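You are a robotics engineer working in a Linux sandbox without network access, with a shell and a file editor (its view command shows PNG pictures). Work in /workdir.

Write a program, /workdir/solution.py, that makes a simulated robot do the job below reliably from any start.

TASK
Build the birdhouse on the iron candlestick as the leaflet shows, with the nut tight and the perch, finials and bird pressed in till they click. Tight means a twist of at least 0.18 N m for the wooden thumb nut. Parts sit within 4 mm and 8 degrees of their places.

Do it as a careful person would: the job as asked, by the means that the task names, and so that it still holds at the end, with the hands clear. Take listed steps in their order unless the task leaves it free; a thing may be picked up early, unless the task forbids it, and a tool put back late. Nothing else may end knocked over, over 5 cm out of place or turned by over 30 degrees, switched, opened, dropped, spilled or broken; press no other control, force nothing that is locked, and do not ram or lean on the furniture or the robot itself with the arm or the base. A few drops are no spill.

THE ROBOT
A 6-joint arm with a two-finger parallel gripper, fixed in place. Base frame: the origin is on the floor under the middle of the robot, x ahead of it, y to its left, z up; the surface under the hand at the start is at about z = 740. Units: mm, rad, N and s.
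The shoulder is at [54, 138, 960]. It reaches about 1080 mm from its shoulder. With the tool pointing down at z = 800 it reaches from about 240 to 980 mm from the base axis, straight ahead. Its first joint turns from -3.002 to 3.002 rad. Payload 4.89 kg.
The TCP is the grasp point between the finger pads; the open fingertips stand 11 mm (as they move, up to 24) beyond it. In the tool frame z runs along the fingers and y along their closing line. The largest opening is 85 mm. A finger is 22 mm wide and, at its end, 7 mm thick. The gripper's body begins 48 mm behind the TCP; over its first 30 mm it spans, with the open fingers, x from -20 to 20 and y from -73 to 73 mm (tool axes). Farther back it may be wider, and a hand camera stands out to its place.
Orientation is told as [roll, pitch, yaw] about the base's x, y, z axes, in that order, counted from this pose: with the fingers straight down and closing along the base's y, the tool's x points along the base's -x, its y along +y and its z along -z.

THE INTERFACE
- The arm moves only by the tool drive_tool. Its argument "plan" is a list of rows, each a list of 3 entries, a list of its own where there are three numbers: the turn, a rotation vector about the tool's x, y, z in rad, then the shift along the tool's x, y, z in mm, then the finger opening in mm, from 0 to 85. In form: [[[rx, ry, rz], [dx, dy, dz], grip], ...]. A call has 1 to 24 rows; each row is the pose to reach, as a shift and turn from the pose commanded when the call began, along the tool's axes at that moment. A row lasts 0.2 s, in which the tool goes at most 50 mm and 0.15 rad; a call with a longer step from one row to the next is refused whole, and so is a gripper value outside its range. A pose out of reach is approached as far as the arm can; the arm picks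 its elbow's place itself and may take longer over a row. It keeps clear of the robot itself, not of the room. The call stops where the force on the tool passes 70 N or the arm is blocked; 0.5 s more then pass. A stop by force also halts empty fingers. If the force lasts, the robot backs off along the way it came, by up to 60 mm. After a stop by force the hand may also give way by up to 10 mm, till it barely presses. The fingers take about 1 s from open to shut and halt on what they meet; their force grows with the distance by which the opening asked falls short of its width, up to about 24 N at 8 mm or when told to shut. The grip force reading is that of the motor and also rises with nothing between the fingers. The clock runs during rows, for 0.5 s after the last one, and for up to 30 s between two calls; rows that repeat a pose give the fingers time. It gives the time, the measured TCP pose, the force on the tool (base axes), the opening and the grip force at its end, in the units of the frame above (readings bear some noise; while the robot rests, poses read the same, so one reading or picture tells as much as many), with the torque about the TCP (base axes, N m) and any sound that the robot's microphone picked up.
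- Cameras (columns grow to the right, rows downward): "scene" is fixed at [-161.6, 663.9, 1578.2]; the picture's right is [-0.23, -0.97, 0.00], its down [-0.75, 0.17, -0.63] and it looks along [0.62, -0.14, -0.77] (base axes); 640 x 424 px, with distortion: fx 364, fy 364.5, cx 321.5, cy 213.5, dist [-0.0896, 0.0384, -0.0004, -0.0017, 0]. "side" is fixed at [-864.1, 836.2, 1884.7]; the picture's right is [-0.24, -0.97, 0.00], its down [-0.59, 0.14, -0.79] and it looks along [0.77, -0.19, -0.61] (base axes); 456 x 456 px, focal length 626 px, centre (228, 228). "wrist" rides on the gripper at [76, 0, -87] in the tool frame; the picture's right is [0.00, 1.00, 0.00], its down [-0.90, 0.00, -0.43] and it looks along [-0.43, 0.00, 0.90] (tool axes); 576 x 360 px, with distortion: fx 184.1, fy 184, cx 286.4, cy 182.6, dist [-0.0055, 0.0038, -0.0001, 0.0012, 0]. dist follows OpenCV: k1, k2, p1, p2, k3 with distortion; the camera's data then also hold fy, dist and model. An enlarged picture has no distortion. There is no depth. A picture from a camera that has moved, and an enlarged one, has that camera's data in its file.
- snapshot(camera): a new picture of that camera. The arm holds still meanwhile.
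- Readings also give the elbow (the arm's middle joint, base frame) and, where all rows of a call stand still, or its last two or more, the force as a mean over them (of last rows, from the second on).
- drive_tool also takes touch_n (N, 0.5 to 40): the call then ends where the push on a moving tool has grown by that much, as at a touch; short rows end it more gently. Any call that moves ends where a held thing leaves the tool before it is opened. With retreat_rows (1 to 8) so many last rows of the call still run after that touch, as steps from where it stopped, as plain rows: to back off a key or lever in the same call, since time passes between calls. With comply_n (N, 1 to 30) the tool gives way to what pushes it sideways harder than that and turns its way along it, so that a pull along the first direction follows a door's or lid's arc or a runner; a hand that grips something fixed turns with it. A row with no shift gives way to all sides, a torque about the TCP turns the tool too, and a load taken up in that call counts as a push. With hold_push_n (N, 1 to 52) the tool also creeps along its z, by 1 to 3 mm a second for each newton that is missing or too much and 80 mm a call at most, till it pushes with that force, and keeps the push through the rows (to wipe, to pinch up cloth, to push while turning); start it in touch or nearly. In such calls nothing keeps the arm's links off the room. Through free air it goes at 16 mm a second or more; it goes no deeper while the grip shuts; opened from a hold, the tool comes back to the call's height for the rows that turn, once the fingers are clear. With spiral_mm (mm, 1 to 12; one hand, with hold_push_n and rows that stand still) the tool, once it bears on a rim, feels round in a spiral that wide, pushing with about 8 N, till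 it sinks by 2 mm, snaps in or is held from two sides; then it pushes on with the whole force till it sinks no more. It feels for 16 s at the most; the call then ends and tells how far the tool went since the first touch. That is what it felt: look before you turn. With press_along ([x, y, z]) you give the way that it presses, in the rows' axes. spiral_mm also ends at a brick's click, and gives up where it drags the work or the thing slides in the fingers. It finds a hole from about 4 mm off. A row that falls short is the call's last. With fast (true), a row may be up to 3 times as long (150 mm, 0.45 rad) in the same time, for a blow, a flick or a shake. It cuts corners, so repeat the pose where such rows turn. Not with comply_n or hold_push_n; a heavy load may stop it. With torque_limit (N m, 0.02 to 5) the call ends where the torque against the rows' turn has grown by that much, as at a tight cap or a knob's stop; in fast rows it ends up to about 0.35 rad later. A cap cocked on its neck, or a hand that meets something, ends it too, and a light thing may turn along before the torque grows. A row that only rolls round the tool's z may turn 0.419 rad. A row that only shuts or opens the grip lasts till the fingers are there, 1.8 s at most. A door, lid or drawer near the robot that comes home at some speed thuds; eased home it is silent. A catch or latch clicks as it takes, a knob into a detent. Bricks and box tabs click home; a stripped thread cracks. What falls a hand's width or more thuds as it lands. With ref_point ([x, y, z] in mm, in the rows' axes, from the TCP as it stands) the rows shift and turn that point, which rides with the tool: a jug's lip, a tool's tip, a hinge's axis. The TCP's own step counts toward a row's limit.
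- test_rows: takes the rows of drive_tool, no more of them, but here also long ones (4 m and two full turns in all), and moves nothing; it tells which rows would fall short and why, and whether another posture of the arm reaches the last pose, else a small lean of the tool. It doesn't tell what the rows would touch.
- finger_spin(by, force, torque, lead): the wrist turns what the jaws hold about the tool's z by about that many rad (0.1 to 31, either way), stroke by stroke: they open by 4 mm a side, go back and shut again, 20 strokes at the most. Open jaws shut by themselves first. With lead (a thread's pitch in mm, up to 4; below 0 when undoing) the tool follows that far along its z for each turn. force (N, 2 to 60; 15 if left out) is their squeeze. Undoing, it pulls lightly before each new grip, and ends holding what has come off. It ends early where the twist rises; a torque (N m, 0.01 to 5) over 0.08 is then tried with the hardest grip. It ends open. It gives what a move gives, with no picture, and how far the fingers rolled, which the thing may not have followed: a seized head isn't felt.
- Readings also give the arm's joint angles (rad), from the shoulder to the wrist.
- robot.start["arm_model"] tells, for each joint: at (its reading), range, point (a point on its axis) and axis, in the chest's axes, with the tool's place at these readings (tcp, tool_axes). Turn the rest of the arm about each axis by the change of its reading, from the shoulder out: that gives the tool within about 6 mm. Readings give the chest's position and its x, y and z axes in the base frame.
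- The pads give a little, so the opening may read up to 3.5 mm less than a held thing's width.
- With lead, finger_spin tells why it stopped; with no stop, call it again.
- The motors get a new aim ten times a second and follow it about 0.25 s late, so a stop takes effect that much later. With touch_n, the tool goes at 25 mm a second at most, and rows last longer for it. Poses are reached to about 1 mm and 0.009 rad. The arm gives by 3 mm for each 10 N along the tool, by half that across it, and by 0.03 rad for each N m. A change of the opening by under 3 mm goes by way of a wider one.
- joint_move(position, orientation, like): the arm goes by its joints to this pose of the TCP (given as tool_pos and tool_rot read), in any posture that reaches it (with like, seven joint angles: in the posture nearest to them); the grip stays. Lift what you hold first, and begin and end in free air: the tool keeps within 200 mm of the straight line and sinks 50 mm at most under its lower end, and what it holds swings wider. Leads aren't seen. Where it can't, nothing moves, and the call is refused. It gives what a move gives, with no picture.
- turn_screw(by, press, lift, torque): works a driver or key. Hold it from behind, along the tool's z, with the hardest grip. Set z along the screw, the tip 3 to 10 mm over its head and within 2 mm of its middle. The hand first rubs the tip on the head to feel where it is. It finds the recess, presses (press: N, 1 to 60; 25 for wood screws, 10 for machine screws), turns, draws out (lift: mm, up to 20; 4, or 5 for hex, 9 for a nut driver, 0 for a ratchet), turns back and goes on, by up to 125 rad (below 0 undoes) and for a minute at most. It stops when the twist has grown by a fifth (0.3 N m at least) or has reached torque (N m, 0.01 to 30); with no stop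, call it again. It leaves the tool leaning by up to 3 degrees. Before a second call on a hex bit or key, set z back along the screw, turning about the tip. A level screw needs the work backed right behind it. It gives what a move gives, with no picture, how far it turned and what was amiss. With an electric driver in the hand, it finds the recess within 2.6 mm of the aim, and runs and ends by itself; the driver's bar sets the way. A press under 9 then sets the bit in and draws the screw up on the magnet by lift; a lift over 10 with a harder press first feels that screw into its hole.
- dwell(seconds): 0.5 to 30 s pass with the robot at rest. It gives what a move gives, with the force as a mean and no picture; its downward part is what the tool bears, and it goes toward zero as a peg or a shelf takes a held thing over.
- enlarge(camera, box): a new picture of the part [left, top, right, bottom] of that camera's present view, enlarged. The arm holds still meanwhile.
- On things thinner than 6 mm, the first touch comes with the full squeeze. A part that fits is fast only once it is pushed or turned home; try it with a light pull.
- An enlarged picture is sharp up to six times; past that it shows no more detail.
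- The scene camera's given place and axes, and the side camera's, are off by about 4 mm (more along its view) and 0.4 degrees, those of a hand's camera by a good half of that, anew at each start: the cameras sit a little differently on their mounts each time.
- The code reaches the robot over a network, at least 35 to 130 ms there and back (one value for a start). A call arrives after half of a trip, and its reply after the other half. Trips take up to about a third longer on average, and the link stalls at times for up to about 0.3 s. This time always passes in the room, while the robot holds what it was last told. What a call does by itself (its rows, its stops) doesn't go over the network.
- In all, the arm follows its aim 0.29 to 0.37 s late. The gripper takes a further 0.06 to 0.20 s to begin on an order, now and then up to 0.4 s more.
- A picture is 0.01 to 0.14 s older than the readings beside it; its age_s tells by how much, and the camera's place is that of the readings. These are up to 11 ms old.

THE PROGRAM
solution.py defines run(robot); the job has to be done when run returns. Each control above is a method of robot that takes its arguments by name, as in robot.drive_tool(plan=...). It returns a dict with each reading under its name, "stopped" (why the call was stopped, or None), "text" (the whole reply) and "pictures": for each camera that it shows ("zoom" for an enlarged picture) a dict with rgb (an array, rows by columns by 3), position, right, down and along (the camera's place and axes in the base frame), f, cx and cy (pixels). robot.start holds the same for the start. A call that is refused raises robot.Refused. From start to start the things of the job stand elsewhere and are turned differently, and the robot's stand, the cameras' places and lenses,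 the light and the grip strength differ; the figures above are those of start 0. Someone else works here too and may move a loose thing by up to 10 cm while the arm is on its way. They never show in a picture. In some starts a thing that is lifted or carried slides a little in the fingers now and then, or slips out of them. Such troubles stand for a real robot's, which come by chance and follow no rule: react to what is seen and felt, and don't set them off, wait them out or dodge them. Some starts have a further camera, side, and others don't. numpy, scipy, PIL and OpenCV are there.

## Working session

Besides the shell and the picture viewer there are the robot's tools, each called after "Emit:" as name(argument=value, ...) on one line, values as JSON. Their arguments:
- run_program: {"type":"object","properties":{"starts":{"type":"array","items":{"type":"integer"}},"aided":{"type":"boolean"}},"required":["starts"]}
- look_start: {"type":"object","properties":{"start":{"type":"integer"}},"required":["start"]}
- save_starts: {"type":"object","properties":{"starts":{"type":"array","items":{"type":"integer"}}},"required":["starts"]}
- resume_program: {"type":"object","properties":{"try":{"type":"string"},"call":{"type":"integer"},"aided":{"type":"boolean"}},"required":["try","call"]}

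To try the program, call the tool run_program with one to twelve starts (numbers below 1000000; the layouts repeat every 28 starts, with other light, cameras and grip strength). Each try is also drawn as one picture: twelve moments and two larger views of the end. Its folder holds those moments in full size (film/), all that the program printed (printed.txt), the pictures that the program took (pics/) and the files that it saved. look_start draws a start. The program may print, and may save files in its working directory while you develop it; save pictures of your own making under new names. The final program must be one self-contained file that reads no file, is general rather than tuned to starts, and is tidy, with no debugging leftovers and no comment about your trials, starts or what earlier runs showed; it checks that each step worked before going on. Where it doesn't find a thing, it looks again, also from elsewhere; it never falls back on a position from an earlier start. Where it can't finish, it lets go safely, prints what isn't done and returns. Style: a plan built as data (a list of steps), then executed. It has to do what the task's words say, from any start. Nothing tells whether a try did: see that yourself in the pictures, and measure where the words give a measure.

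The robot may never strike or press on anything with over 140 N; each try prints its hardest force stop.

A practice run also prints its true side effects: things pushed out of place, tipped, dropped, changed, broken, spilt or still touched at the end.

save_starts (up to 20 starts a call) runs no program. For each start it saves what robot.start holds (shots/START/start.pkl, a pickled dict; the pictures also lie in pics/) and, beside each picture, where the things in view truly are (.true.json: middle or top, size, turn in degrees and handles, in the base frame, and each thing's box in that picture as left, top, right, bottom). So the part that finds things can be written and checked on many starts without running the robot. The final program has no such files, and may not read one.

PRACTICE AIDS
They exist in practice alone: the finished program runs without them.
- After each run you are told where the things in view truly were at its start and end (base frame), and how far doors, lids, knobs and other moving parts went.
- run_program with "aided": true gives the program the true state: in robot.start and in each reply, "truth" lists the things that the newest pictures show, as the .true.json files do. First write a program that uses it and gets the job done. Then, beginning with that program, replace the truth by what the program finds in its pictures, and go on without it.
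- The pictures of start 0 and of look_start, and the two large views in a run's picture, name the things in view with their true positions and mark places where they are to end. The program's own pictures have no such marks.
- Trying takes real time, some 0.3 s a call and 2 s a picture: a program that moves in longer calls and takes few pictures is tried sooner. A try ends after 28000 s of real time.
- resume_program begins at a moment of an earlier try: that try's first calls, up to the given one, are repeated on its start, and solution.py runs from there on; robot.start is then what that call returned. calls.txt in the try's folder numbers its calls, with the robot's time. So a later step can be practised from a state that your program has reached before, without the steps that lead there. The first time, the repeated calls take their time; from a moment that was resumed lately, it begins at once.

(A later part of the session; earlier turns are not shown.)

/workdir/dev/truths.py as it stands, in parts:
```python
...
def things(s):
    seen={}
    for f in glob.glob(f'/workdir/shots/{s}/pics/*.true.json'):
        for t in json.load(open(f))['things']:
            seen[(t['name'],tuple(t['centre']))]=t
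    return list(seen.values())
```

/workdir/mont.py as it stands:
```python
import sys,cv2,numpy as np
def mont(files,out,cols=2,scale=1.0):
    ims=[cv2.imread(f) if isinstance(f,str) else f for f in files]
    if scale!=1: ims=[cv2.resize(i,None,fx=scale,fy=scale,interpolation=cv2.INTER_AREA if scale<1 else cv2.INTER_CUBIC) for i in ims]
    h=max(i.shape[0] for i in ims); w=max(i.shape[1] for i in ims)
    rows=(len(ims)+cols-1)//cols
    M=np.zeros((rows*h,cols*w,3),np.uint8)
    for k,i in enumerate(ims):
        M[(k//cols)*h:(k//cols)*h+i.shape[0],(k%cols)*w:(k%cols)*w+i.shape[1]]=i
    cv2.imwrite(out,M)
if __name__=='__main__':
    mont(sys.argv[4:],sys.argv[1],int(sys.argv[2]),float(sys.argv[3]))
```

```bash
cd /workdir && cat dev/vis0.py dev/dims.py dev/h.py dev/truths.py
```

```text
from scipy.spatial import ConvexHull
class Pose:
    __slots__=('R','p')
    def __init__(s,p=(0,0,0),R=None): s.p=np.array(p,float); s.R=np.eye(3) if R is None else np.array(R,float)
    def __matmul__(s,o):
        if isinstance(o,Pose): return Pose(s.R@o.p+s.p,s.R@o.R)
        return np.asarray(o,float)@s.R.T+s.p
    def inv(s): return Pose(-s.R.T@s.p,s.R.T)
    def yaw(s): return math.atan2(s.R[1,0],s.R[0,0])
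    def __repr__(s): return f"<{s.p} {np.degrees(Rot.from_matrix(s.R).as_euler('xyz'))}>"
def twist(x): return Pose(x[:3],Rot.from_rotvec(x[3:]).as_matrix())
def flat(x,y,z,yaw): return Pose((x,y,z),rz(yaw))
def box(x0,x1,y0,y1,z0,z1): return np.array([(x,y,z) for x in(x0,x1) for y in(y0,y1) for z in(z0,z1)],float)
def slab(xz,y0,y1): return np.array([(x,y,z) for x,z in xz for y in(y0,y1)],float)
def lathe(rzs,n=24):
    a=np.arange(n)*2*np.pi/n
    return np.concatenate([np.c_[r*np.cos(a),r*np.sin(a),np.full(n,z)] for r,z in rzs])
def rect(x,y,w,d,z): return np.array([(x-w/2,y-d/2,z),(x+w/2,y-d/2,z),(x+w/2,y+d/2,z),(x-w/2,y+d/2,z)],float)
class Model:
    def __init__(s,solids,rims=(),step=2.5):
        s.planes=[]; E=[]
        for pts in solids:
            h=ConvexHull(pts); eq=h.equations
            s.planes.append(np.unique(eq.round(5),axis=0))
            i,k=np.nonzero(h.neighbors>np.arange(len(eq))[:,None]); j=h.neighbors[i,k]
            keep=(eq[i,:3]*eq[j,:3]).sum(1)<0.99999
            E.append(np.c_[pts[h.simplices[i,(k+1)%3]],pts[h.simplices[i,(k+2)%3]],eq[i,:3],eq[j,:3]][keep])
        for loop,n in rims:
            E.append(np.c_[loop,np.roll(loop,-1,0),np.tile(n,(len(loop),2))])
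        E=np.concatenate(E); s.E=E
        L=np.linalg.norm(E[:,3:6]-E[:,:3],axis=1); n=np.maximum(1,np.round(L/step)).astype(int)
        s.e=e=np.repeat(np.arange(len(E)),n); u=(np.arange(len(e))-np.repeat(np.cumsum(n)-n,n)+.5)/n[e]
        s.pts=E[e,:3]+u[:,None]*(E[e,3:6]-E[e,:3]); s.tan=((E[:,3:6]-E[:,:3])/L[:,None])[e]
        s.n1,s.n2=E[e,6:9],E[e,9:12]; c=(s.n1*s.n2).sum(1)
        s.crease=(c<0.8)|(c>0.999999); s.wt=np.minimum(1,(L/n)[e]/step)
        s.solids=solids
    def hides(s,pts,eye,margin=-0.15):
        out=np.zeros(len(pts),bool)
        for pl in s.planes:
            a=pts@pl[:,:3].T+pl[:,3]-margin; b=eye@pl[:,:3].T+pl[:,3]-margin
            with np.errstate(all='ignore'): t=a/(a-b)
            lo=np.where((a>0)&(b<=0),t,0).max(1); hi=np.where((a<=0)&(b>0),t,1).min(1)
            out|=(lo<hi)&~((a>0)&(b>0)).any(1)
        return out
    def visible(s,eye):
        d=eye-s.pts; f1=(d*s.n1).sum(1)>0; f2=(d*s.n2).sum(1)>0
        i=np.nonzero((f1!=f2)|(s.crease&f1&f2))[0]
        return i[~s.hides(s.pts[i],eye)]
class View:
    def __init__(s,pic,cal=None):
        s.rgb=pic['rgb']; s.img=cv2.GaussianBlur(pic['rgb'].astype(np.float32),(0,0),0.7)
        U,_,V=np.linalg.svd(np.array([pic['right'],pic['down'],pic['along']],float).T)
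        s.given=Pose(pic['position'],U@V); s.cal=cal if cal is not None else Pose()
        s.f=np.array([pic['f'],pic.get('fy',pic['f'])]); s.c=np.array([pic['cx'],pic['cy']])+PIXOFF; s.dist=pic.get('dist')
        s.tool=Pose(*pic['tool']) if 'tool' in pic else None; s.w=pic.get('w')
    @property
    def cam(s): return s.given@s.cal
    def pix(s,c):
        z=np.maximum(c[...,2],1); x=c[...,0]/z; y=c[...,1]/z
        if s.dist is not None:
            k1,k2,p1,p2,k3=s.dist; r2=np.minimum(x*x+y*y,4); k=1+r2*(k1+r2*(k2+r2*k3))
            x,y=x*k+2*p1*x*y+p2*(r2+2*x*x), y*k+p1*(r2+2*y*y)+2*p2*x*y
        return np.stack([x,y],-1)*s.f+s.c
    def project(s,P): return s.pix(s.cam.inv()@P)
    def inside(s,uv,m=2):
        h,w=s.img.shape[:2]; return (uv[...,0]>m)&(uv[...,1]>m)&(uv[...,0]<w-1-m)&(uv[...,1]<h-1-m)
    def sample(s,uv,img=None):
        uv=uv.astype(np.float32)
        return cv2.remap(s.img if img is None else img,uv[...,0],uv[...,1],cv2.INTER_LINEAR,borderMode=cv2.BORDER_REPLICATE)
PIXOFF=0.
def matches(view,model,pose,reach,others=()):
    loc=view.cam.inv()@pose; eye=loc.inv().p
    i=model.visible(eye); c=loc@model.pts[i]; uv=view.pix(c)
    ok=view.inside(uv)&(c[:,2]>20)
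    for m,P in others:
        Q=P.inv(); ok&=~m.hides((Q@pose)@model.pts[i],Q@view.cam.p,0.8)
    i,c,uv=i[ok],c[ok],uv[ok]
    if len(i)==0: return None
    t=view.pix(c+model.tan[i]@loc.R.T*.5)-uv; tl=np.linalg.norm(t,axis=1); t/=tl[:,None]+1e-9; n=np.c_[-t[:,1],t[:,0]]
    scale=view.f[0]/c[:,2]; fore=np.minimum(1,2*tl/scale)
    L=int(max(3,reach*np.median(scale)))+2; k=np.arange(-L,L+1)
    grid=uv[:,None]+k[None,:,None]*n[:,None]
    prof=sum(view.sample(grid+o*t[:,None]) for o in(-2,0,2))/3
    g=np.linalg.norm(prof[:,2:]-prof[:,:-2],axis=2)
    mid=g[:,1:-1]; peak=(mid>=g[:,:-2])&(mid>g[:,2:])
    pos=k[2:-2]+np.clip(.5*(g[:,:-2]-g[:,2:])/np.minimum(g[:,:-2]-2*mid+g[:,2:],-1e-6),-.5,.5)
    strength=np.where(peak,mid**2/(mid**2+8**2)*np.sqrt(mid),0)
    best=(strength*np.exp(-2*(pos/L)**2)).argmax(1); r=np.arange(len(i))
    m=mid[r,best]*peak[r,best]
    return dict(i=i,uv=uv,n=n,d=pos[r,best],w=model.wt[i]*fore*m**2/(m**2+6**2),full=model.wt[i]*fore,scale=scale)
def fit(items,sigma=(20,20,20,.1,.1,.2),reaches=(6,4,3,2,1.5,1,.7,.7),calibrate=False,others=(),rep=False):
    """items: list of [model,pose,views]"""
    n=len(items); prior=[it[1] for it in items]; X=np.zeros(6*n+6); cal0=items[0][2][0].cal
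    W=1/np.r_[np.tile(sigma,n),[3,3,3,.01,.01,.01]]**2; eps=np.array([.02]*3+[2e-4]*3)
    for reach in reaches:
        M=[(k,v,matches(v,it[0],it[1],reach,others)) for k,it in enumerate(items) for v in it[2]]
        M=[m for m in M if m[2] is not None]
        for _ in range(3):
            H=np.diag(W); b=-W*X
            for k,v,m in M:
                P=items[k][0].pts[m['i']]
                def res(xo,xc): return ((v.pix((v.given@(cal0@twist(xc) if calibrate else v.cal)).inv()@(prior[k]@twist(xo))@P)-m['uv'])*m['n']).sum(1)-m['d']
                xo=X[6*k:6*k+6]; xc=X[-6:]; r=res(xo,xc); m['r']=r
                J=[(res(xo+e,xc)-r)/e.sum() for e in np.diag(eps)]; idx=list(range(6*k,6*k+6))
                if calibrate: J+=[(res(xo,xc+e)-r)/e.sum() for e in np.diag(eps)]; idx+=list(range(6*n,6*n+6))
                J=np.array(J); s=np.maximum(.6,reach*m['scale']/4); w=m['w']/(1+(r/s)**2)**2/s**2/4
                H[np.ix_(idx,idx)]+=(J*w)@J.T; b[idx]-=(J*w)@r
            X+=np.linalg.solve(H,b)
        for k,it in enumerate(items):
            it[1]=prior[k]@twist(X[6*k:6*k+6])
            if calibrate:
                for v in it[2]: v.cal=cal0@twist(X[-6:])
    if rep:
        for k,v,m in M:
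            ok=abs(m['r'])<1.5
            print(k,'n',len(ok),'q %.2f rms %.2f scale %.1f'%((m['w']*ok).sum()/m['full'].sum(),np.sqrt(np.average(m['r'][ok]**2,weights=m['w'][ok])),np.median(m['scale'])))
    return M
def overlay(view,things,s=2,others=()):
    im=cv2.resize(view.rgb[...,::-1],None,fx=s,fy=s,interpolation=cv2.INTER_CUBIC)
    for model,pose in things:
        m=matches(view,model,pose,1,others)
        if m is None: continue
        for uv in m['uv']: cv2.circle(im,tuple(np.round(((uv+.5)*s-.5)*16).astype(int)),16,(0,255,255),-1,cv2.LINE_AA,4)
    return im
def ortho(view,pose,x0,x1,y0,y1,res=8,grid=10,gain=1):
    xs=np.arange(x0,x1,1/res); ys=np.arange(y1,y0,-1/res)
    X,Y=np.meshgrid(xs,ys); im=view.sample(view.project(pose@np.stack([X,Y,0*X],-1)),view.rgb)[...,::-1].copy()
    im=np.clip(im*float(gain),0,255).astype(np.uint8); ov=im.copy()
    for x in range(math.ceil(x0/grid)*grid,int(x1),grid):
        u=int(round((x-x0)*res)); cv2.line(ov,(u,0),(u,im.shape[0]),(255,255,0),1); cv2.putText(im,str(x),(u+2,12),0,.4,(255,255,255),1); cv2.putText(ov,str(x),(u+2,12),0,.4,(255,255,255),1)
    for y in range(math.ceil(y0/grid)*grid,int(y1),grid):
        u=int(round((y1-y)*res)); cv2.line(ov,(0,u),(im.shape[1],u),(255,255,0),1); cv2.putText(im,str(y),(2,u-2),0,.4,(255,255,255),1); cv2.putText(ov,str(y),(2,u-2),0,.4,(255,255,255),1)
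    return cv2.addWeighted(im,.7,ov,.3,0)
from scipy.optimize import least_squares
def fitdims(build,par,poses,views,free=None,sigma=(20,20,5,.05,.05,.2),reaches=(4,3,2,1.5,1,1,.8,.8),others=(),ps=2.):
    """build(par)->(solids,rims); poses: list of poses (same model)"""
    par=dict(par); keys=list(par) if free is None else free; p0=dict(par); poses=list(poses); pr=list(poses); X=np.zeros((len(poses),6))
    def verts(par):
        so,ri=build(par); return np.concatenate(list(so)+[r[0] for r in ri])
    for reach in reaches:
        so,ri=build(par); m=Model(so,ri,1.5); Vt=verts(par)
        jit={k:(verts({**par,k:par[k]+.01})-Vt)/.01 for k in keys}
        ia=np.linalg.norm(m.E[:,None,:3]-Vt,axis=2).argmin(1)[m.e]; ib=np.linalg.norm(m.E[:,None,3:6]-Vt,axis=2).argmin(1)[m.e]
        u=(np.linalg.norm(m.pts-Vt[ia],axis=1)/np.linalg.norm(Vt[ib]-Vt[ia],axis=1))[:,None]
        D=np.array([jit[k][ia]*(1-u)+jit[k][ib]*u for k in keys]).reshape(len(keys),-1,3)
        M=[(k,v,matches(v,m,P,reach,list(others)+[(m,Q) for j,Q in enumerate(poses) if j!=k])) for k,P in enumerate(poses) for v in views]; M=[x for x in M if x[2] is not None]
        nk=len(keys)
        def res(x):
            pts=m.pts+np.tensordot(x[:nk],D,1); o=[]
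            for k,v,t in M:
                r=((v.project((pr[k]@twist(x[nk+6*k:nk+6*k+6]))@pts[t['i']])-t['uv'])*t['n']).sum(1)-t['d']; t['r']=r
                s=np.maximum(.6,reach*t['scale']/4); o.append(np.sqrt(t['w'])*r/np.sqrt(s*s+r*r))
            return np.concatenate(o+[(x[:nk]+[par[k]-p0[k] for k in keys])/ps,x[nk:]/np.tile(sigma,len(poses))])
        sol=least_squares(res,np.r_[np.zeros(nk),X.ravel()],max_nfev=8,x_scale='jac')
        for k,d in zip(keys,sol.x): par[k]+=d
        X=sol.x[nk:].reshape(-1,6); poses=[P@twist(x) for P,x in zip(pr,X)]
    sd=np.sqrt(np.diag(np.linalg.inv(sol.jac.T@sol.jac)))
    print(' '.join(f'{k}={par[k]:.2f}({s:.2f})' for k,s in zip(keys,sd))); print(poses)
    print('q',[round((t['w']*(abs(t['r'])<1.2)).sum()/t['full'].sum(),2) for k,v,t in M])
    return par,poses,Model(*build(par))
def ring(x,y,z,r,n=20,axis='z'):
    a=np.arange(n)*2*np.pi/n
    return np.c_[x+r*np.cos(a),y+r*np.sin(a),np.full(n,z)] if axis=='z' else np.c_[x+r*np.cos(a),np.full(n,y),z+r*np.sin(a)]
class D_(dict):
    __getattr__=dict.__getitem__
import sys; sys.path.insert(0,'/workdir')
exec(open('/workdir/dev/lib0.py').read()); exec(open('/workdir/dev/vis0.py').read())
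from mont import mont
S=pickle.load(open('/workdir/runs/010_start0/survey.pkl','rb'))
UP=np.array([0,0,1.])
th=rad(25.5)
MOUNT=Pose((75.6,0,-87.5),np.array([[0,1,0],[-math.cos(th),0,-math.sin(th)],[-math.sin(th),0,math.cos(th)]]).T)
PIXOFF=-.5
CAL=Pose((1.73,-4.27,-0.97),Rot.from_euler('xyz',[-.05,-.05,.07],degrees=True).as_matrix())
def mk(p):
    v=View(p,CAL); v.given=v.tool@MOUNT; return v
XZ=Pose((0,0,0),rx(rad(90)))
YZ=Pose((0,0,0),rz(rad(90))@rx(rad(90)))
import json,glob,numpy as np
def things(s):
    seen={}
    for f in glob.glob(f'/workdir/shots/{s}/pics/*.true.json'):
        for t in json.load(open(f))['things']:
            seen[(t['name'],tuple(t['centre']))]=t
    return list(seen.values())
```

```bash
cd /workdir && cat dev/t1.py dev/t2.py dev/t3.py dev/t4.py dev/e1.py; ls runs/010_start0 runs/010_start0/pics | head -80
```

```text
exec(open('dev/h.py').read())
from scipy.optimize import least_squares
UP=np.array([0,0,1.])
PX=(-63.5,-41.5,-19.5,19.5,41.5,63.5)
FLOOR=Model([box(-76,76,-105,60,-12,0),box(-20,20,-71,-55,0,15)],
  [(rect(0,0,25,25,0),UP),(rect(0,42,53.6,15.4,0),UP),(rect(0,-42,53.6,15.4,0),UP)]+[(rect(x,-94,17.6,9.3,0),UP) for x in PX])
th=rad(25.5)
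MOUNT=Pose((75.6,0,-87.5),np.array([[0,1,0],[-math.cos(th),0,-math.sin(th)],[-math.sin(th),0,math.cos(th)]]).T)
P0=flat(267,565,752,rad(-39))@Pose((0,22.5,0))
for PIXOFF in (0,-.5):
  for mode in('given','tool'):
    V=[View(p) for p in S['floor']]
    if mode=='tool':
        for v in V: v.given=v.tool@MOUNT
    L=[]
    for v in V:
        it=[FLOOR,P0,[v]]; fit([it],sigma=(10,10,5,.01,.01,.03),reaches=(14,12,10,8,6,4,3,2,1.5,1,1)); L.append(v.cam.inv()@it[1])
        if PIXOFF==0 and mode=='given': print(P0.inv()@it[1])
    C=FLOOR.solids[0]
    sol=least_squares(lambda x: np.concatenate([((v.given@twist(x[:6])@l)@C-(P0@twist(x[6:]))@C).ravel() for v,l in zip(V,L)]),np.zeros(12))
    for v in V: v.cal=twist(sol.x[:6])
    it=[FLOOR,P0@twist(sol.x[6:]),V]
    print('pre',V[0].cal,np.std(sol.fun))
    M=fit([it],calibrate=True,reaches=(2,1.5,1,1,1),rep=False)
    print(PIXOFF,mode,P0.inv()@it[1],'cal',V[0].cal, 'rms',np.sqrt(np.mean(np.minimum(np.concatenate([m[2]['r'] for m in M])**2,2))))
    for v in V:
        i2=[FLOOR,it[1],[v]]; fit([i2],sigma=(5,5,5,1e-4,1e-4,.1),reaches=(1,1)); print('   ',it[1].inv()@i2[1])
exec(open('dev/h.py').read()); exec(open('dev/dims.py').read())
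def floor(p):
    p=D_(p)
    return [box(-p.w,p.w,-p.f,p.b,-p.t,0),box(-p.sw,p.sw,-p.s1,-p.s0,0,p.sh)],[(rect(0,0,p.h,p.h,0),UP),(rect(0,p.gy,p.gw,p.gd,0),UP),(rect(0,-p.gy2,p.gw,p.gd,0),UP)]+[(rect(s*x,-p.py,p.pw,p.pd,0),UP) for x in(p.x1,p.x2,p.x3) for s in(-1,1)]
fp,P,m=fitdims(floor,dict(w=76,f=105,b=60,t=12,sw=20,s1=71,s0=55,sh=15,h=25,gy=42,gy2=42,gw=53.6,gd=15.4,py=94,pw=17.6,pd=9.3,x1=19.5,x2=41.5,x3=63.5),[flat(267,565,752.4,rad(-39.3))@Pose((0,22,0))],[mk(p) for p in S['floor']],reaches=(1.5,1,1,.8))
def gable(p):
    p=D_(p); so=[slab([(-p.w,0),(p.w,0),(p.w,p.e),(0,p.k),(-p.w,p.e)],-p.t,p.t)]
    for s in(-1,1):
        for o,cw in((-1,p.cw),(1,p.cw2)):
            so.append(slab([(s*(p.gx+o*p.g),p.z0),(s*(p.gx+o*(p.g+cw)),p.z0),(s*(p.gx+o*(p.g+cw)),p.z2),(s*(p.gx+o*(p.g+p.ch)),p.z2),(s*(p.gx+o*p.g),p.z1)],p.t+.01,p.t+p.cd))
    return so,[(ring(0,s*p.t,p.hz,p.hr,axis='y'),np.array([0,s,0.])) for s in(-1,1)]+[(ring(0,-p.t,p.pz,p.pr,axis='y'),np.array([0,-1,0.]))]
V=[mk(p) for p in S['gable']]
gp,P,m=fitdims(gable,dict(w=52,e=70,k=122,t=6,gx=41,g=3.5,cw=6,cw2=6,z0=1,z1=52,z2=58,ch=3,cd=5,hz=74,hr=15.5,pz=40,pr=6),[flat(367,716,760,rad(-49))@Pose((0,-2.5,0))],V)
mont([overlay(v,[(m,P[0])],1.5) for v in [V[1],V[2],V[4],V[5]]],'/tmp/m.png',2)
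exec(open('dev/h.py').read()); exec(open('dev/dims.py').read())
ims=[]
def roof(p):
    p=D_(p); so=[box(-p.rw,p.rw,-p.L,p.L,p.z0,p.z1)]
    for s in(-1,1): so.append(slab([(s*.01,p.k),(s*p.k,0),(s*(p.k+p.t),p.t),(s*p.t,p.k+p.t)],-p.L2,p.L2))
    return so,[(ring(0,y,p.z1,p.hr),UP) for y in(-p.hy,0,p.hy)]
V=[mk(p) for p in S['roof']]
_,P,m=fitdims(roof,dict(rw=9.5,L=64,L2=64,z0=68,z1=92,k=66,t=3.6,hy=50,hr=5.5),[flat(501,308,740.4,rad(-132))],V,sigma=(5,5,.01,.01,.01,.1)); ims.append(overlay(V[1],[(m,P[0])],1))
def cand(p):
    p=D_(p); return [box(-p.w,p.w,-p.w,p.w,0,p.h),lathe([(p.r,p.d0),(p.r,p.d1)],32),box(-p.b,p.b,-p.b,p.b,p.d1+.01,p.b1),lathe([(p.sr,p.b1+.01),(p.sr,p.s1)],12),lathe([(p.cr,p.h+.01),(p.cr,p.c0),(12,p.c1)],32)],[]
V=[mk(p) for p in S['cand']+S['candtop']]
_,P,m=fitdims(cand,dict(w=62,h=8,r=36,d0=66,d1=74,b=11,b1=84,sr=4,s1=95,cr=45,c0=14,c1=30),[flat(453,491,740.4,rad(-29))],V,sigma=(5,5,.01,.01,.01,.1)); ims.append(overlay(V[1],[(m,P[0])],1)); ims.append(overlay(V[5],[(m,P[0])],1))
def nut(p):
    p=D_(p); return [lathe([(p.r,0),(p.r,p.h)],32)],[]
V=[mk(p) for p in S['nut']]
_,P,m=fitdims(nut,dict(r=17,h=18),[flat(498,632,740.4,0)],V,sigma=(5,5,.01,.001,.001,.001)); ims.append(overlay(V[1],[(m,P[0])],1))
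def wall(p):
    p=D_(p); return [box(-p.w,p.w,-p.t,p.t,14,p.h)],[]
V=[mk(p) for p in S['wall']]
_,P,m=fitdims(wall,dict(w=35.5,t=3,h=77),[flat(606,518,746.4,rad(-41)),flat(688,448,746.4,rad(-41))],V,sigma=(5,5,.01,.05,.05,.1)); ims.append(overlay(V[0],[(m,q) for q in P],1))
def blk(p):
    p=D_(p); return [box(-p.w,p.w,-p.d,p.d,0,p.h)],[]
_,P2,m=fitdims(blk,dict(w=106,d=22,h=20),[flat(647,483,740.4,rad(-41))],V,sigma=(5,5,.01,.001,.001,.1),others=[(m,q) for q in P],reaches=(8,6,4,3,2,1,1),ps=10); ims[-1]=overlay(V[0],[(m,q) for q in P2],1)
V=[mk(p) for p in S['gable']]
_,P2,m=fitdims(blk,dict(w=128,d=28,h=20),[flat(318,769,740.4,rad(-49.5))],V,sigma=(5,5,.01,.001,.001,.1),reaches=(8,6,4,3,2,1,1),ps=10); ims.append(overlay(V[6],[(m,q) for q in P2],1))
def picket(p):
    p=D_(p); return [slab([(-p.w,11),(p.w,11),(p.w,p.e),(0,p.h),(-p.w,p.e)],-p.t,p.t)],[]
V=[mk(p) for p in S['pick']]
_,P,m=fitdims(picket,dict(w=7,t=3,h=52,e=43),[flat(x,y,747.4,rad(-42)) for x,y in((688,313),(722,350),(756,387),(724,281),(757,317),(791,354))],V,sigma=(5,5,.01,.05,.05,.1),reaches=(2,1.5,1,1))
_,P2,m=fitdims(blk,dict(w=42,d=68,h=18),[flat(739.5,333.5,740.4,rad(-42))],V,sigma=(5,5,.01,.001,.001,.1),reaches=(8,6,4,3,2,1,1),ps=10); ims.append(overlay(V[2],[(m,q) for q in P2],1))
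V=[mk(p) for p in S['tray']]
T=flat(103,710,740.4,rad(-72))
_,P2,m=fitdims(blk,dict(w=42,d=65,h=20),[T@Pose((24,40,0))],V,sigma=(5,5,.01,.001,.001,.1),reaches=(8,6,4,3,2,1,1),ps=10); ims.append(overlay(V[3],[(m,q) for q in P2],1)); print(P2[0].inv()@T)
mont(ims,'/tmp/m.png',3)
mont([ortho(V[1],T@Pose((48,0,0))@YZ,-20,125,15,75,10),ortho(V[1],T@YZ,-20,125,15,75,10)],'/tmp/m2.png',1)
exec(open('dev/h.py').read()); exec(open('dev/dims.py').read())
ims=[]
def blk(p):
    p=D_(p); return [box(-p.w,p.w,-p.d,p.d,0,p.h)],[]
K=dict(sigma=(5,5,.01,.001,.001,.1),reaches=(5,4,3,2,1,1),ps=10)
fitdims(blk,dict(w=134,d=30,h=20),[flat(318,769,740.4,rad(-49.6))],[mk(p) for p in S['gable']],**K)
fitdims(blk,dict(w=45,d=75,h=18),[flat(739.5,333.5,740.4,rad(-42.6))],[mk(p) for p in S['pick']],**K)
V=[mk(p) for p in S['tray']]
T=flat(103,710,740.4,rad(-72.6))
_,P,_=fitdims(blk,dict(w=45,d=68,h=22),[T@Pose((24,40,0))],V,**K); T=P[0]
def finial(p):
    p=D_(p); return [lathe([(p.r0,0),(p.r0,p.z0),(p.r1,p.z1)]),lathe([(p.r1,p.z1+.01),(p.r2,p.z2),(p.r2,p.z3),(p.r4,p.z4)]),lathe([(p.r4,p.z4+.01),(p.r5,p.z5)])],[]
K=dict(sigma=(3,3,.01,.01,.01,.001),reaches=(2.5,2,1.5,1,1,.7))
_,P,m=fitdims(finial,dict(r0=7.5,z0=3.5,r1=5,z1=7,r2=8.5,z2=12,z3=22,r4=3,z4=28,r5=.8,z5=34),[T@Pose((-24,40,22)),T@Pose((24,-40,22))],V,**K); th=[(m,q) for q in P]; print([T.inv()@q for q in P])
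def perch(p):
    p=D_(p); return [lathe([(p.r0,0),(p.r0,p.z0),(p.r1,p.z1)]),lathe([(p.r1,p.z1+.01),(p.r1,p.z2)]),lathe([(p.r1,p.z2+.01),(p.r3,p.z3),(p.r3,p.z4),(p.r5,p.z5),(1,p.z6)])],[]
_,P,m=fitdims(perch,dict(r0=6,z0=3,r1=5,z1=5,z2=28,r3=8,z3=31,z4=36,r5=5.5,z5=39,z6=40),[T@Pose((-24,-40,22))],V,**K); th+=[(m,q) for q in P]; print([T.inv()@q for q in P])
def egg(x,z,a,b,c,t):
    s=lathe([(math.sin(u),math.cos(u)) for u in np.linspace(.1,np.pi-.1,12)],20)[:,[2,0,1]]
    return (s*[a,b,c])@ry(-t).T+[x,0,z]
def bird(p):
    p=D_(p); return [lathe([(p.r0,0),(p.r0,p.z0)]),lathe([(p.r1,p.z0+.01),(p.r1,12)],12),egg(p.bx,p.bz,p.ba,p.bb,p.bc,p.bt/10),egg(p.hx,p.hz,p.hr,p.hr,p.hr,0),egg(p.tx,p.tz,p.ta,p.tb,p.tc,p.tt/10),lathe([(2.2,p.k0),(.2,p.k1)],8)[:,[2,0,1]]+[0,0,p.kz]],[]
_,P,m=fitdims(bird,dict(r0=7,z0=3.5,r1=2.8,bx=0,bz=20,ba=20,bb=11,bc=12,bt=2.5,hx=14,hz=33.5,hr=8,tx=-23,tz=24,ta=13,tb=4,tc=4,tt=-3.5,k0=22,k1=28,kz=33.5),[T@flat(24,40,22,rad(90))],V,sigma=(.3,.3,.01,.01,.01,.1),reaches=(2.5,2,1.5,1,1,.7)); th+=[(m,q) for q in P]; print([T.inv()@q for q in P])
mont([overlay(V[1],th,1.5),overlay(V[3],th,1.5)],'/tmp/m.png',2)
def pads(p):
    p=D_(p); return [slab([(-p.x,p.z-p.L),(p.x,p.z-p.L),(p.x,p.z-p.c),(p.x-p.c*.3,p.z-p.c*.3),(p.x-p.c,p.z),(-p.x+p.c,p.z),(-p.x+p.c*.3,p.z-p.c*.3),(-p.x,p.z-p.c)],s*p.y,s*(p.y+p.t)) for s in(-1,1)],[]
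ims=[]
for pic in S['hand']:
    v=mk(pic); w=v.w; tip=11+math.sqrt(57.15**2-(w/2-5.3)**2)-43.4; print(w,tip)
    _,P,m=fitdims(pads,dict(x=11,z=tip,L=37.5,c=4,y=w/2+.1,t=7),[v.tool],[v],free=['z','y','t'],sigma=(.01,1,.01,1e-4,1e-4,1e-4),reaches=(2,1.5,1,.7)); print('   ',v.tool.inv()@P[0]); ims.append(overlay(v,[(m,P[0])],2)[200:600,250:900])
mont([ims[0],ims[4]],'/tmp/m2.png',2)
def run(robot):
    a=Arm(robot); out={}
    def view(name,P,size,yaw,pitch,dist,off=0,roll=0,zs=975):
        R=rz(rad(yaw))@rx(rad(roll))@ry(rad(pitch))@R0
        dirn=ry(rad(off))@CAMDIR
        p=np.asarray(P,float)-R@(CAM+dirn*dist)
        if ik(p,R)[1]<3: print('skip',name); return
        a.up(min(zs,a.pc[2]+100))
        if abs(ik(p,R)[0][6]-a.q[6])>2.5:
            a.go(a.pc,down(torpy(a.R)[2]-(ik(p,R)[0][6]-a.q[6])/2))
        a.over(p,R,zs); a.weigh(0.6)
        pic=zoom_at(a,P,size); pic['tool']=(a.p,a.R); pic['w']=a.w
        out.setdefault(name,[]).append(pic)
    for yaw,pitch,off in((48,0,25),(48,-25,5),(-42,-20,10),(138,-20,10)):
        view('pick',[740,335,780],130,yaw,pitch,210,off)
    view('pick',[688,313,780],40,48,-35,190,0)
    for yaw,pitch,off in((48,0,25),(-42,-35,0),(138,-20,10),(48,-30,0)):
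        view('roof',[501,308,800],170,yaw,pitch,240,off)
    for yaw,pitch,off in((48,-25,10),(-42,-15,10),(120,-15,10)):
        view('wall',[647,483,790],150,yaw,pitch,240,off)
    for yaw,pitch,off in((61,0,25),(61,-30,0),(-29,-15,10),(151,-15,10)):
        view('cand',[453,491,800],150,yaw,pitch,230,off)
        view('candtop',[453,491,822],55,yaw,pitch,190,off)
    for yaw,pitch,off in((61,0,20),(61,-20,0)):
        view('nut',[498,632,750],50,yaw,pitch,240,off)
    for yaw,pitch,off,roll in((51,0,25,0),(51,-25,0,0),(-39,0,15,0),(141,0,15,0),(-80,-15,10,0),(200,-15,10,0),(51,0,10,25),(51,0,10,-25),(51,20,20,0)):
        view('floor',[267,565,753],200,yaw,pitch,230,off,roll)
    for yaw,pitch,off in((41,-25,10),(131,-10,0),(-30,-10,0),(41,0,25),(190,0,0),(-100,0,0)):
        view('gable',[367,716,820],150,yaw,pitch,250,off,zs=960)
    view('gable',[320,770,810],220,41,-20,300,10)
    for yaw,pitch,off in((18,0,25),(108,-35,0),(18,-20,0),(60,-30,0)):
        view('tray',[165,700,780],130,yaw,pitch,230,off)
    a.over([420,330,960],down(rad(40)))
    for g in (85,60,40,20,12,6,0):
        a.setgrip(g); a.weigh(0.6)
        for box in([150,150,420,319],):
            pic=a.zoom(box); pic['tool']=(a.p,a.R); pic['w']=a.w; out.setdefault('hand',[]).append(pic)
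    pickle.dump(out,open('survey.pkl','wb'))
runs/010_start0:
calls.txt
film
film.png
pics
printed.txt
solution.py
survey.pkl

runs/010_start0/pics:
000_scene.json
000_scene.png
000_side.json
000_side.png
000_wrist.json
000_wrist.png
007_zoom.json
007_zoom.png
014_zoom.json
014_zoom.png
021_zoom.json
021_zoom.png
030_zoom.json
030_zoom.png
037_zoom.json
037_zoom.png
044_zoom.json
044_zoom.png
052_zoom.json
052_zoom.png
061_zoom.json
061_zoom.png
068_zoom.json
068_zoom.png
075_zoom.json
075_zoom.png
082_zoom.json
082_zoom.png
091_zoom.json
091_zoom.png
098_zoom.json
098_zoom.png
105_zoom.json
105_zoom.png
112_zoom.json
112_zoom.png
119_zoom.json
119_zoom.png
126_zoom.json
126_zoom.png
132_zoom.json
132_zoom.png
141_zoom.json
141_zoom.png
148_zoom.json
148_zoom.png
154_zoom.json
154_zoom.png
161_zoom.json
161_zoom.png
168_zoom.json
168_zoom.png
175_zoom.json
175_zoom.png
181_zoom.json
181_zoom.png
189_zoom.json
189_zoom.png
198_zoom.json
198_zoom.png
206_zoom.json
206_zoom.png
213_zoom.json
213_zoom.png
219_zoom.json
219_zoom.png
226_zoom.json
226_zoom.png
232_zoom.json
232_zoom.png
```

View /workdir/start0/pics/000_scene.png

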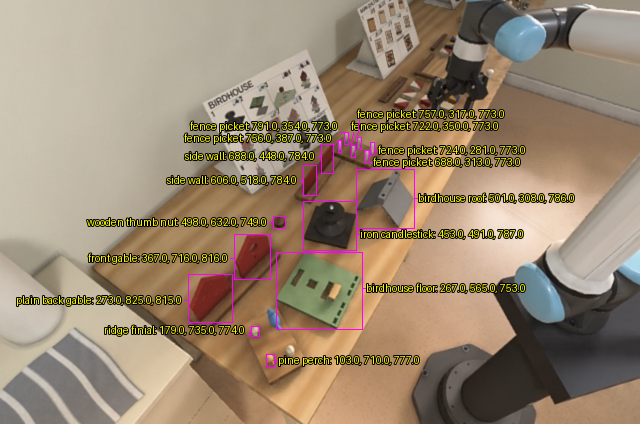

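```bash
cd /workdir && python3 -c "
exec(open('dev/truths.py').read())
for t in things(0): print(t)
"; ls pics runs/*/ | head -150
```

```text
{'name': 'iron candlestick', 'centre': [453.0, 491.0, 787.0], 'size': [124.0, 124.0, 95.0], 'yaw': -29.0, 'tilt': 0, 'foot_top_z': [740.0, 835.0], 'box': [303, 201, 356, 250]}
{'name': 'birdhouse floor', 'centre': [267.0, 565.0, 753.0], 'size': [152.0, 165.0, 27.0], 'yaw': -39.0, 'tilt': 0, 'foot_top_z': [740.0, 767.0], 'box': [276, 252, 362, 329]}
{'name': 'plain back gable', 'centre': [273.0, 825.0, 815.0], 'size': [104.0, 133.0, 17.0], 'yaw': -49.0, 'tilt': 90, 'foot_top_z': [749.0, 882.0], 'box': [188, 274, 232, 322]}
{'name': 'front gable', 'centre': [367.0, 716.0, 816.0], 'size': [104.0, 133.0, 17.0], 'yaw': -49.0, 'tilt': 90, 'foot_top_z': [749.0, 882.0], 'box': [234, 234, 270, 279]}
{'name': 'side wall', 'centre': [606.0, 518.0, 784.0], 'size': [71.0, 6.0, 77.0], 'yaw': -41.0, 'tilt': 0, 'foot_top_z': [746.0, 823.0], 'box': [303, 165, 316, 195]}
{'name': 'side wall', 'centre': [688.0, 448.0, 784.0], 'size': [71.0, 6.0, 77.0], 'yaw': -41.0, 'tilt': 0, 'foot_top_z': [746.0, 823.0], 'box': [321, 144, 333, 173]}
{'name': 'birdhouse roof', 'centre': [501.0, 308.0, 786.0], 'size': [139.0, 128.0, 92.0], 'yaw': -132.0, 'tilt': 0, 'foot_top_z': [740.0, 832.0], 'box': [356, 169, 414, 228]}
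{'name': 'fence picket', 'centre': [688.0, 313.0, 773.0], 'size': [14.0, 6.0, 52.0], 'yaw': -42.0, 'tilt': 0, 'foot_top_z': [747.0, 799.0], 'box': [364, 150, 369, 162]}
{'name': 'fence picket', 'centre': [722.0, 350.0, 773.0], 'size': [14.0, 6.0, 52.0], 'yaw': -42.0, 'tilt': 0, 'foot_top_z': [747.0, 799.0], 'box': [351, 145, 355, 157]}
{'name': 'fence picket', 'centre': [756.0, 387.0, 773.0], 'size': [14.0, 6.0, 52.0], 'yaw': -42.0, 'tilt': 0, 'foot_top_z': [747.0, 799.0], 'box': [338, 140, 341, 152]}
{'name': 'fence picket', 'centre': [724.0, 281.0, 773.0], 'size': [14.0, 6.0, 52.0], 'yaw': -42.0, 'tilt': 0, 'foot_top_z': [747.0, 799.0], 'box': [370, 142, 374, 154]}
{'name': 'fence picket', 'centre': [757.0, 317.0, 773.0], 'size': [14.0, 6.0, 52.0], 'yaw': -42.0, 'tilt': 0, 'foot_top_z': [747.0, 799.0], 'box': [357, 137, 361, 148]}
{'name': 'fence picket', 'centre': [791.0, 354.0, 773.0], 'size': [14.0, 6.0, 52.0], 'yaw': -42.0, 'tilt': 0, 'foot_top_z': [747.0, 799.0], 'box': [344, 132, 348, 144]}
{'name': 'wooden thumb nut', 'centre': [498.0, 632.0, 749.0], 'size': [34.0, 34.0, 18.0], 'yaw': -141.0, 'tilt': 0, 'foot_top_z': [740.0, 758.0], 'box': [273, 216, 285, 228]}
{'name': 'pine perch', 'centre': [103.0, 710.0, 777.0], 'size': [16.0, 16.0, 51.0], 'yaw': -72.0, 'tilt': 0, 'foot_top_z': [751.0, 802.0], 'box': [266, 354, 274, 367]}
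{'name': 'ridge finial', 'centre': [179.0, 735.0, 774.0], 'size': [17.0, 17.0, 45.0], 'yaw': -72.0, 'tilt': 0, 'foot_top_z': [751.0, 796.0], 'box': [251, 326, 259, 336]}
pics:

runs/002_start1/:
pics

runs/003_start0/:
calls.txt
film
film.png
pics
printed.txt
solution.py

runs/004_start0/:
calls.txt
film
film.png
pics
printed.txt
solution.py

runs/005_start0/:
calls.txt
film
film.png
pics
printed.txt
solution.py

runs/006_start0/:
calls.txt
film
film.png
pics
printed.txt
solution.py
survey.pkl

runs/007_start0/:
calls.txt
film
film.png
pics
printed.txt
solution.py

runs/008_start0/:
calls.txt
film
film.png
log.pkl
pics
printed.txt
solution.py

runs/009_start0/:
calls.txt
film
film.png
pics
printed.txt
solution.py

runs/010_start0/:
calls.txt
film
film.png
pics
printed.txt
solution.py
survey.pkl
```

```bash
cd /workdir && ls runs/003_start0/pics runs/004_start0/pics runs/005_start0/pics | grep -v json; cat runs/004_start0/solution.py | tail -30
```

```text
runs/003_start0/pics:
000_scene.png
000_side.png
000_wrist.png
001_zoom.png
002_zoom.png
003_zoom.png
004_zoom.png
005_zoom.png
006_zoom.png
007_zoom.png
008_zoom.png
009_zoom.png
010_zoom.png
011_zoom.png
012_zoom.png

runs/004_start0/pics:
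000_scene.png
000_side.png
000_wrist.png
003_wrist.png
004_zoom.png
005_zoom.png
006_zoom.png
007_zoom.png
008_zoom.png
009_zoom.png
010_zoom.png
011_zoom.png
012_zoom.png

runs/005_start0/pics:
000_scene.png
000_side.png
000_wrist.png
003_wrist.png
004_zoom.png
005_zoom.png
006_zoom.png
007_zoom.png
008_zoom.png
009_zoom.png
010_zoom.png
011_zoom.png
012_zoom.png
            rows=s.rows(p,R,s.grip,step)
            d=s.take(s.r.drive_tool(plan=rows[:24],**kw))
            if len(rows)<=24 or d['stopped']: return d
    def setgrip(s,g):
        s.grip=g
        return s.take(s.r.drive_tool(plan=[[[0,0,0],[0,0,0],g]]))
    def say(s,t=''):
        print(t,'| t',s.d.get('time_s'),'p',s.p,'rpy',np.degrees(torpy(s.R)),'F',s.f,'T',s.d.get('torque'),'w',s.w,'gf',s.d.get('gripper_force'),'stop',s.d['stopped'],'q',s.q)
    def snap(s,cam='wrist'):
        d=s.r.snapshot(camera=cam); s.lastsnap=d
        return d['pictures'][cam]
    def zoom(s,box,cam='wrist'):
        d=s.r.enlarge(camera=cam,box=[float(b) for b in box]); s.lastsnap=d
        return d['pictures']['zoom']
CAM=np.array([76.,0,-87.]); CAMDIR=np.array([-0.43,0,0.9028])
def look_pose(target,dist,R):
    return np.asarray(target,float)-R@(CAM+CAMDIR*dist)
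def run(robot):
    a=Arm(robot)
    R=down(rad(48),rad(-30))
    p=look_pose([735,640,860],330,R)
    print(p)
    a.go([p[0],p[1],1080],R); a.say()
    print(a.d['text']); print(a.d.keys(), a.d['pictures'].keys())
    a.go(p,R); a.say()
    a.snap()
    print(a.lastsnap['text'])
    for y in (70,140,210):
        for x in (140,240,340):
            a.zoom([x,y,x+120,y+75])
```

```bash
cd /workdir && python3 mont.py /tmp/m.png 3 0.9 runs/004_start0/pics/00[4-9]_zoom.png runs/004_start0/pics/01*_zoom.png && python3 mont.py /tmp/m2.png 3 0.9 runs/005_start0/pics/00[4-9]_zoom.png runs/005_start0/pics/01*_zoom.png
```

```text
(no output)
```

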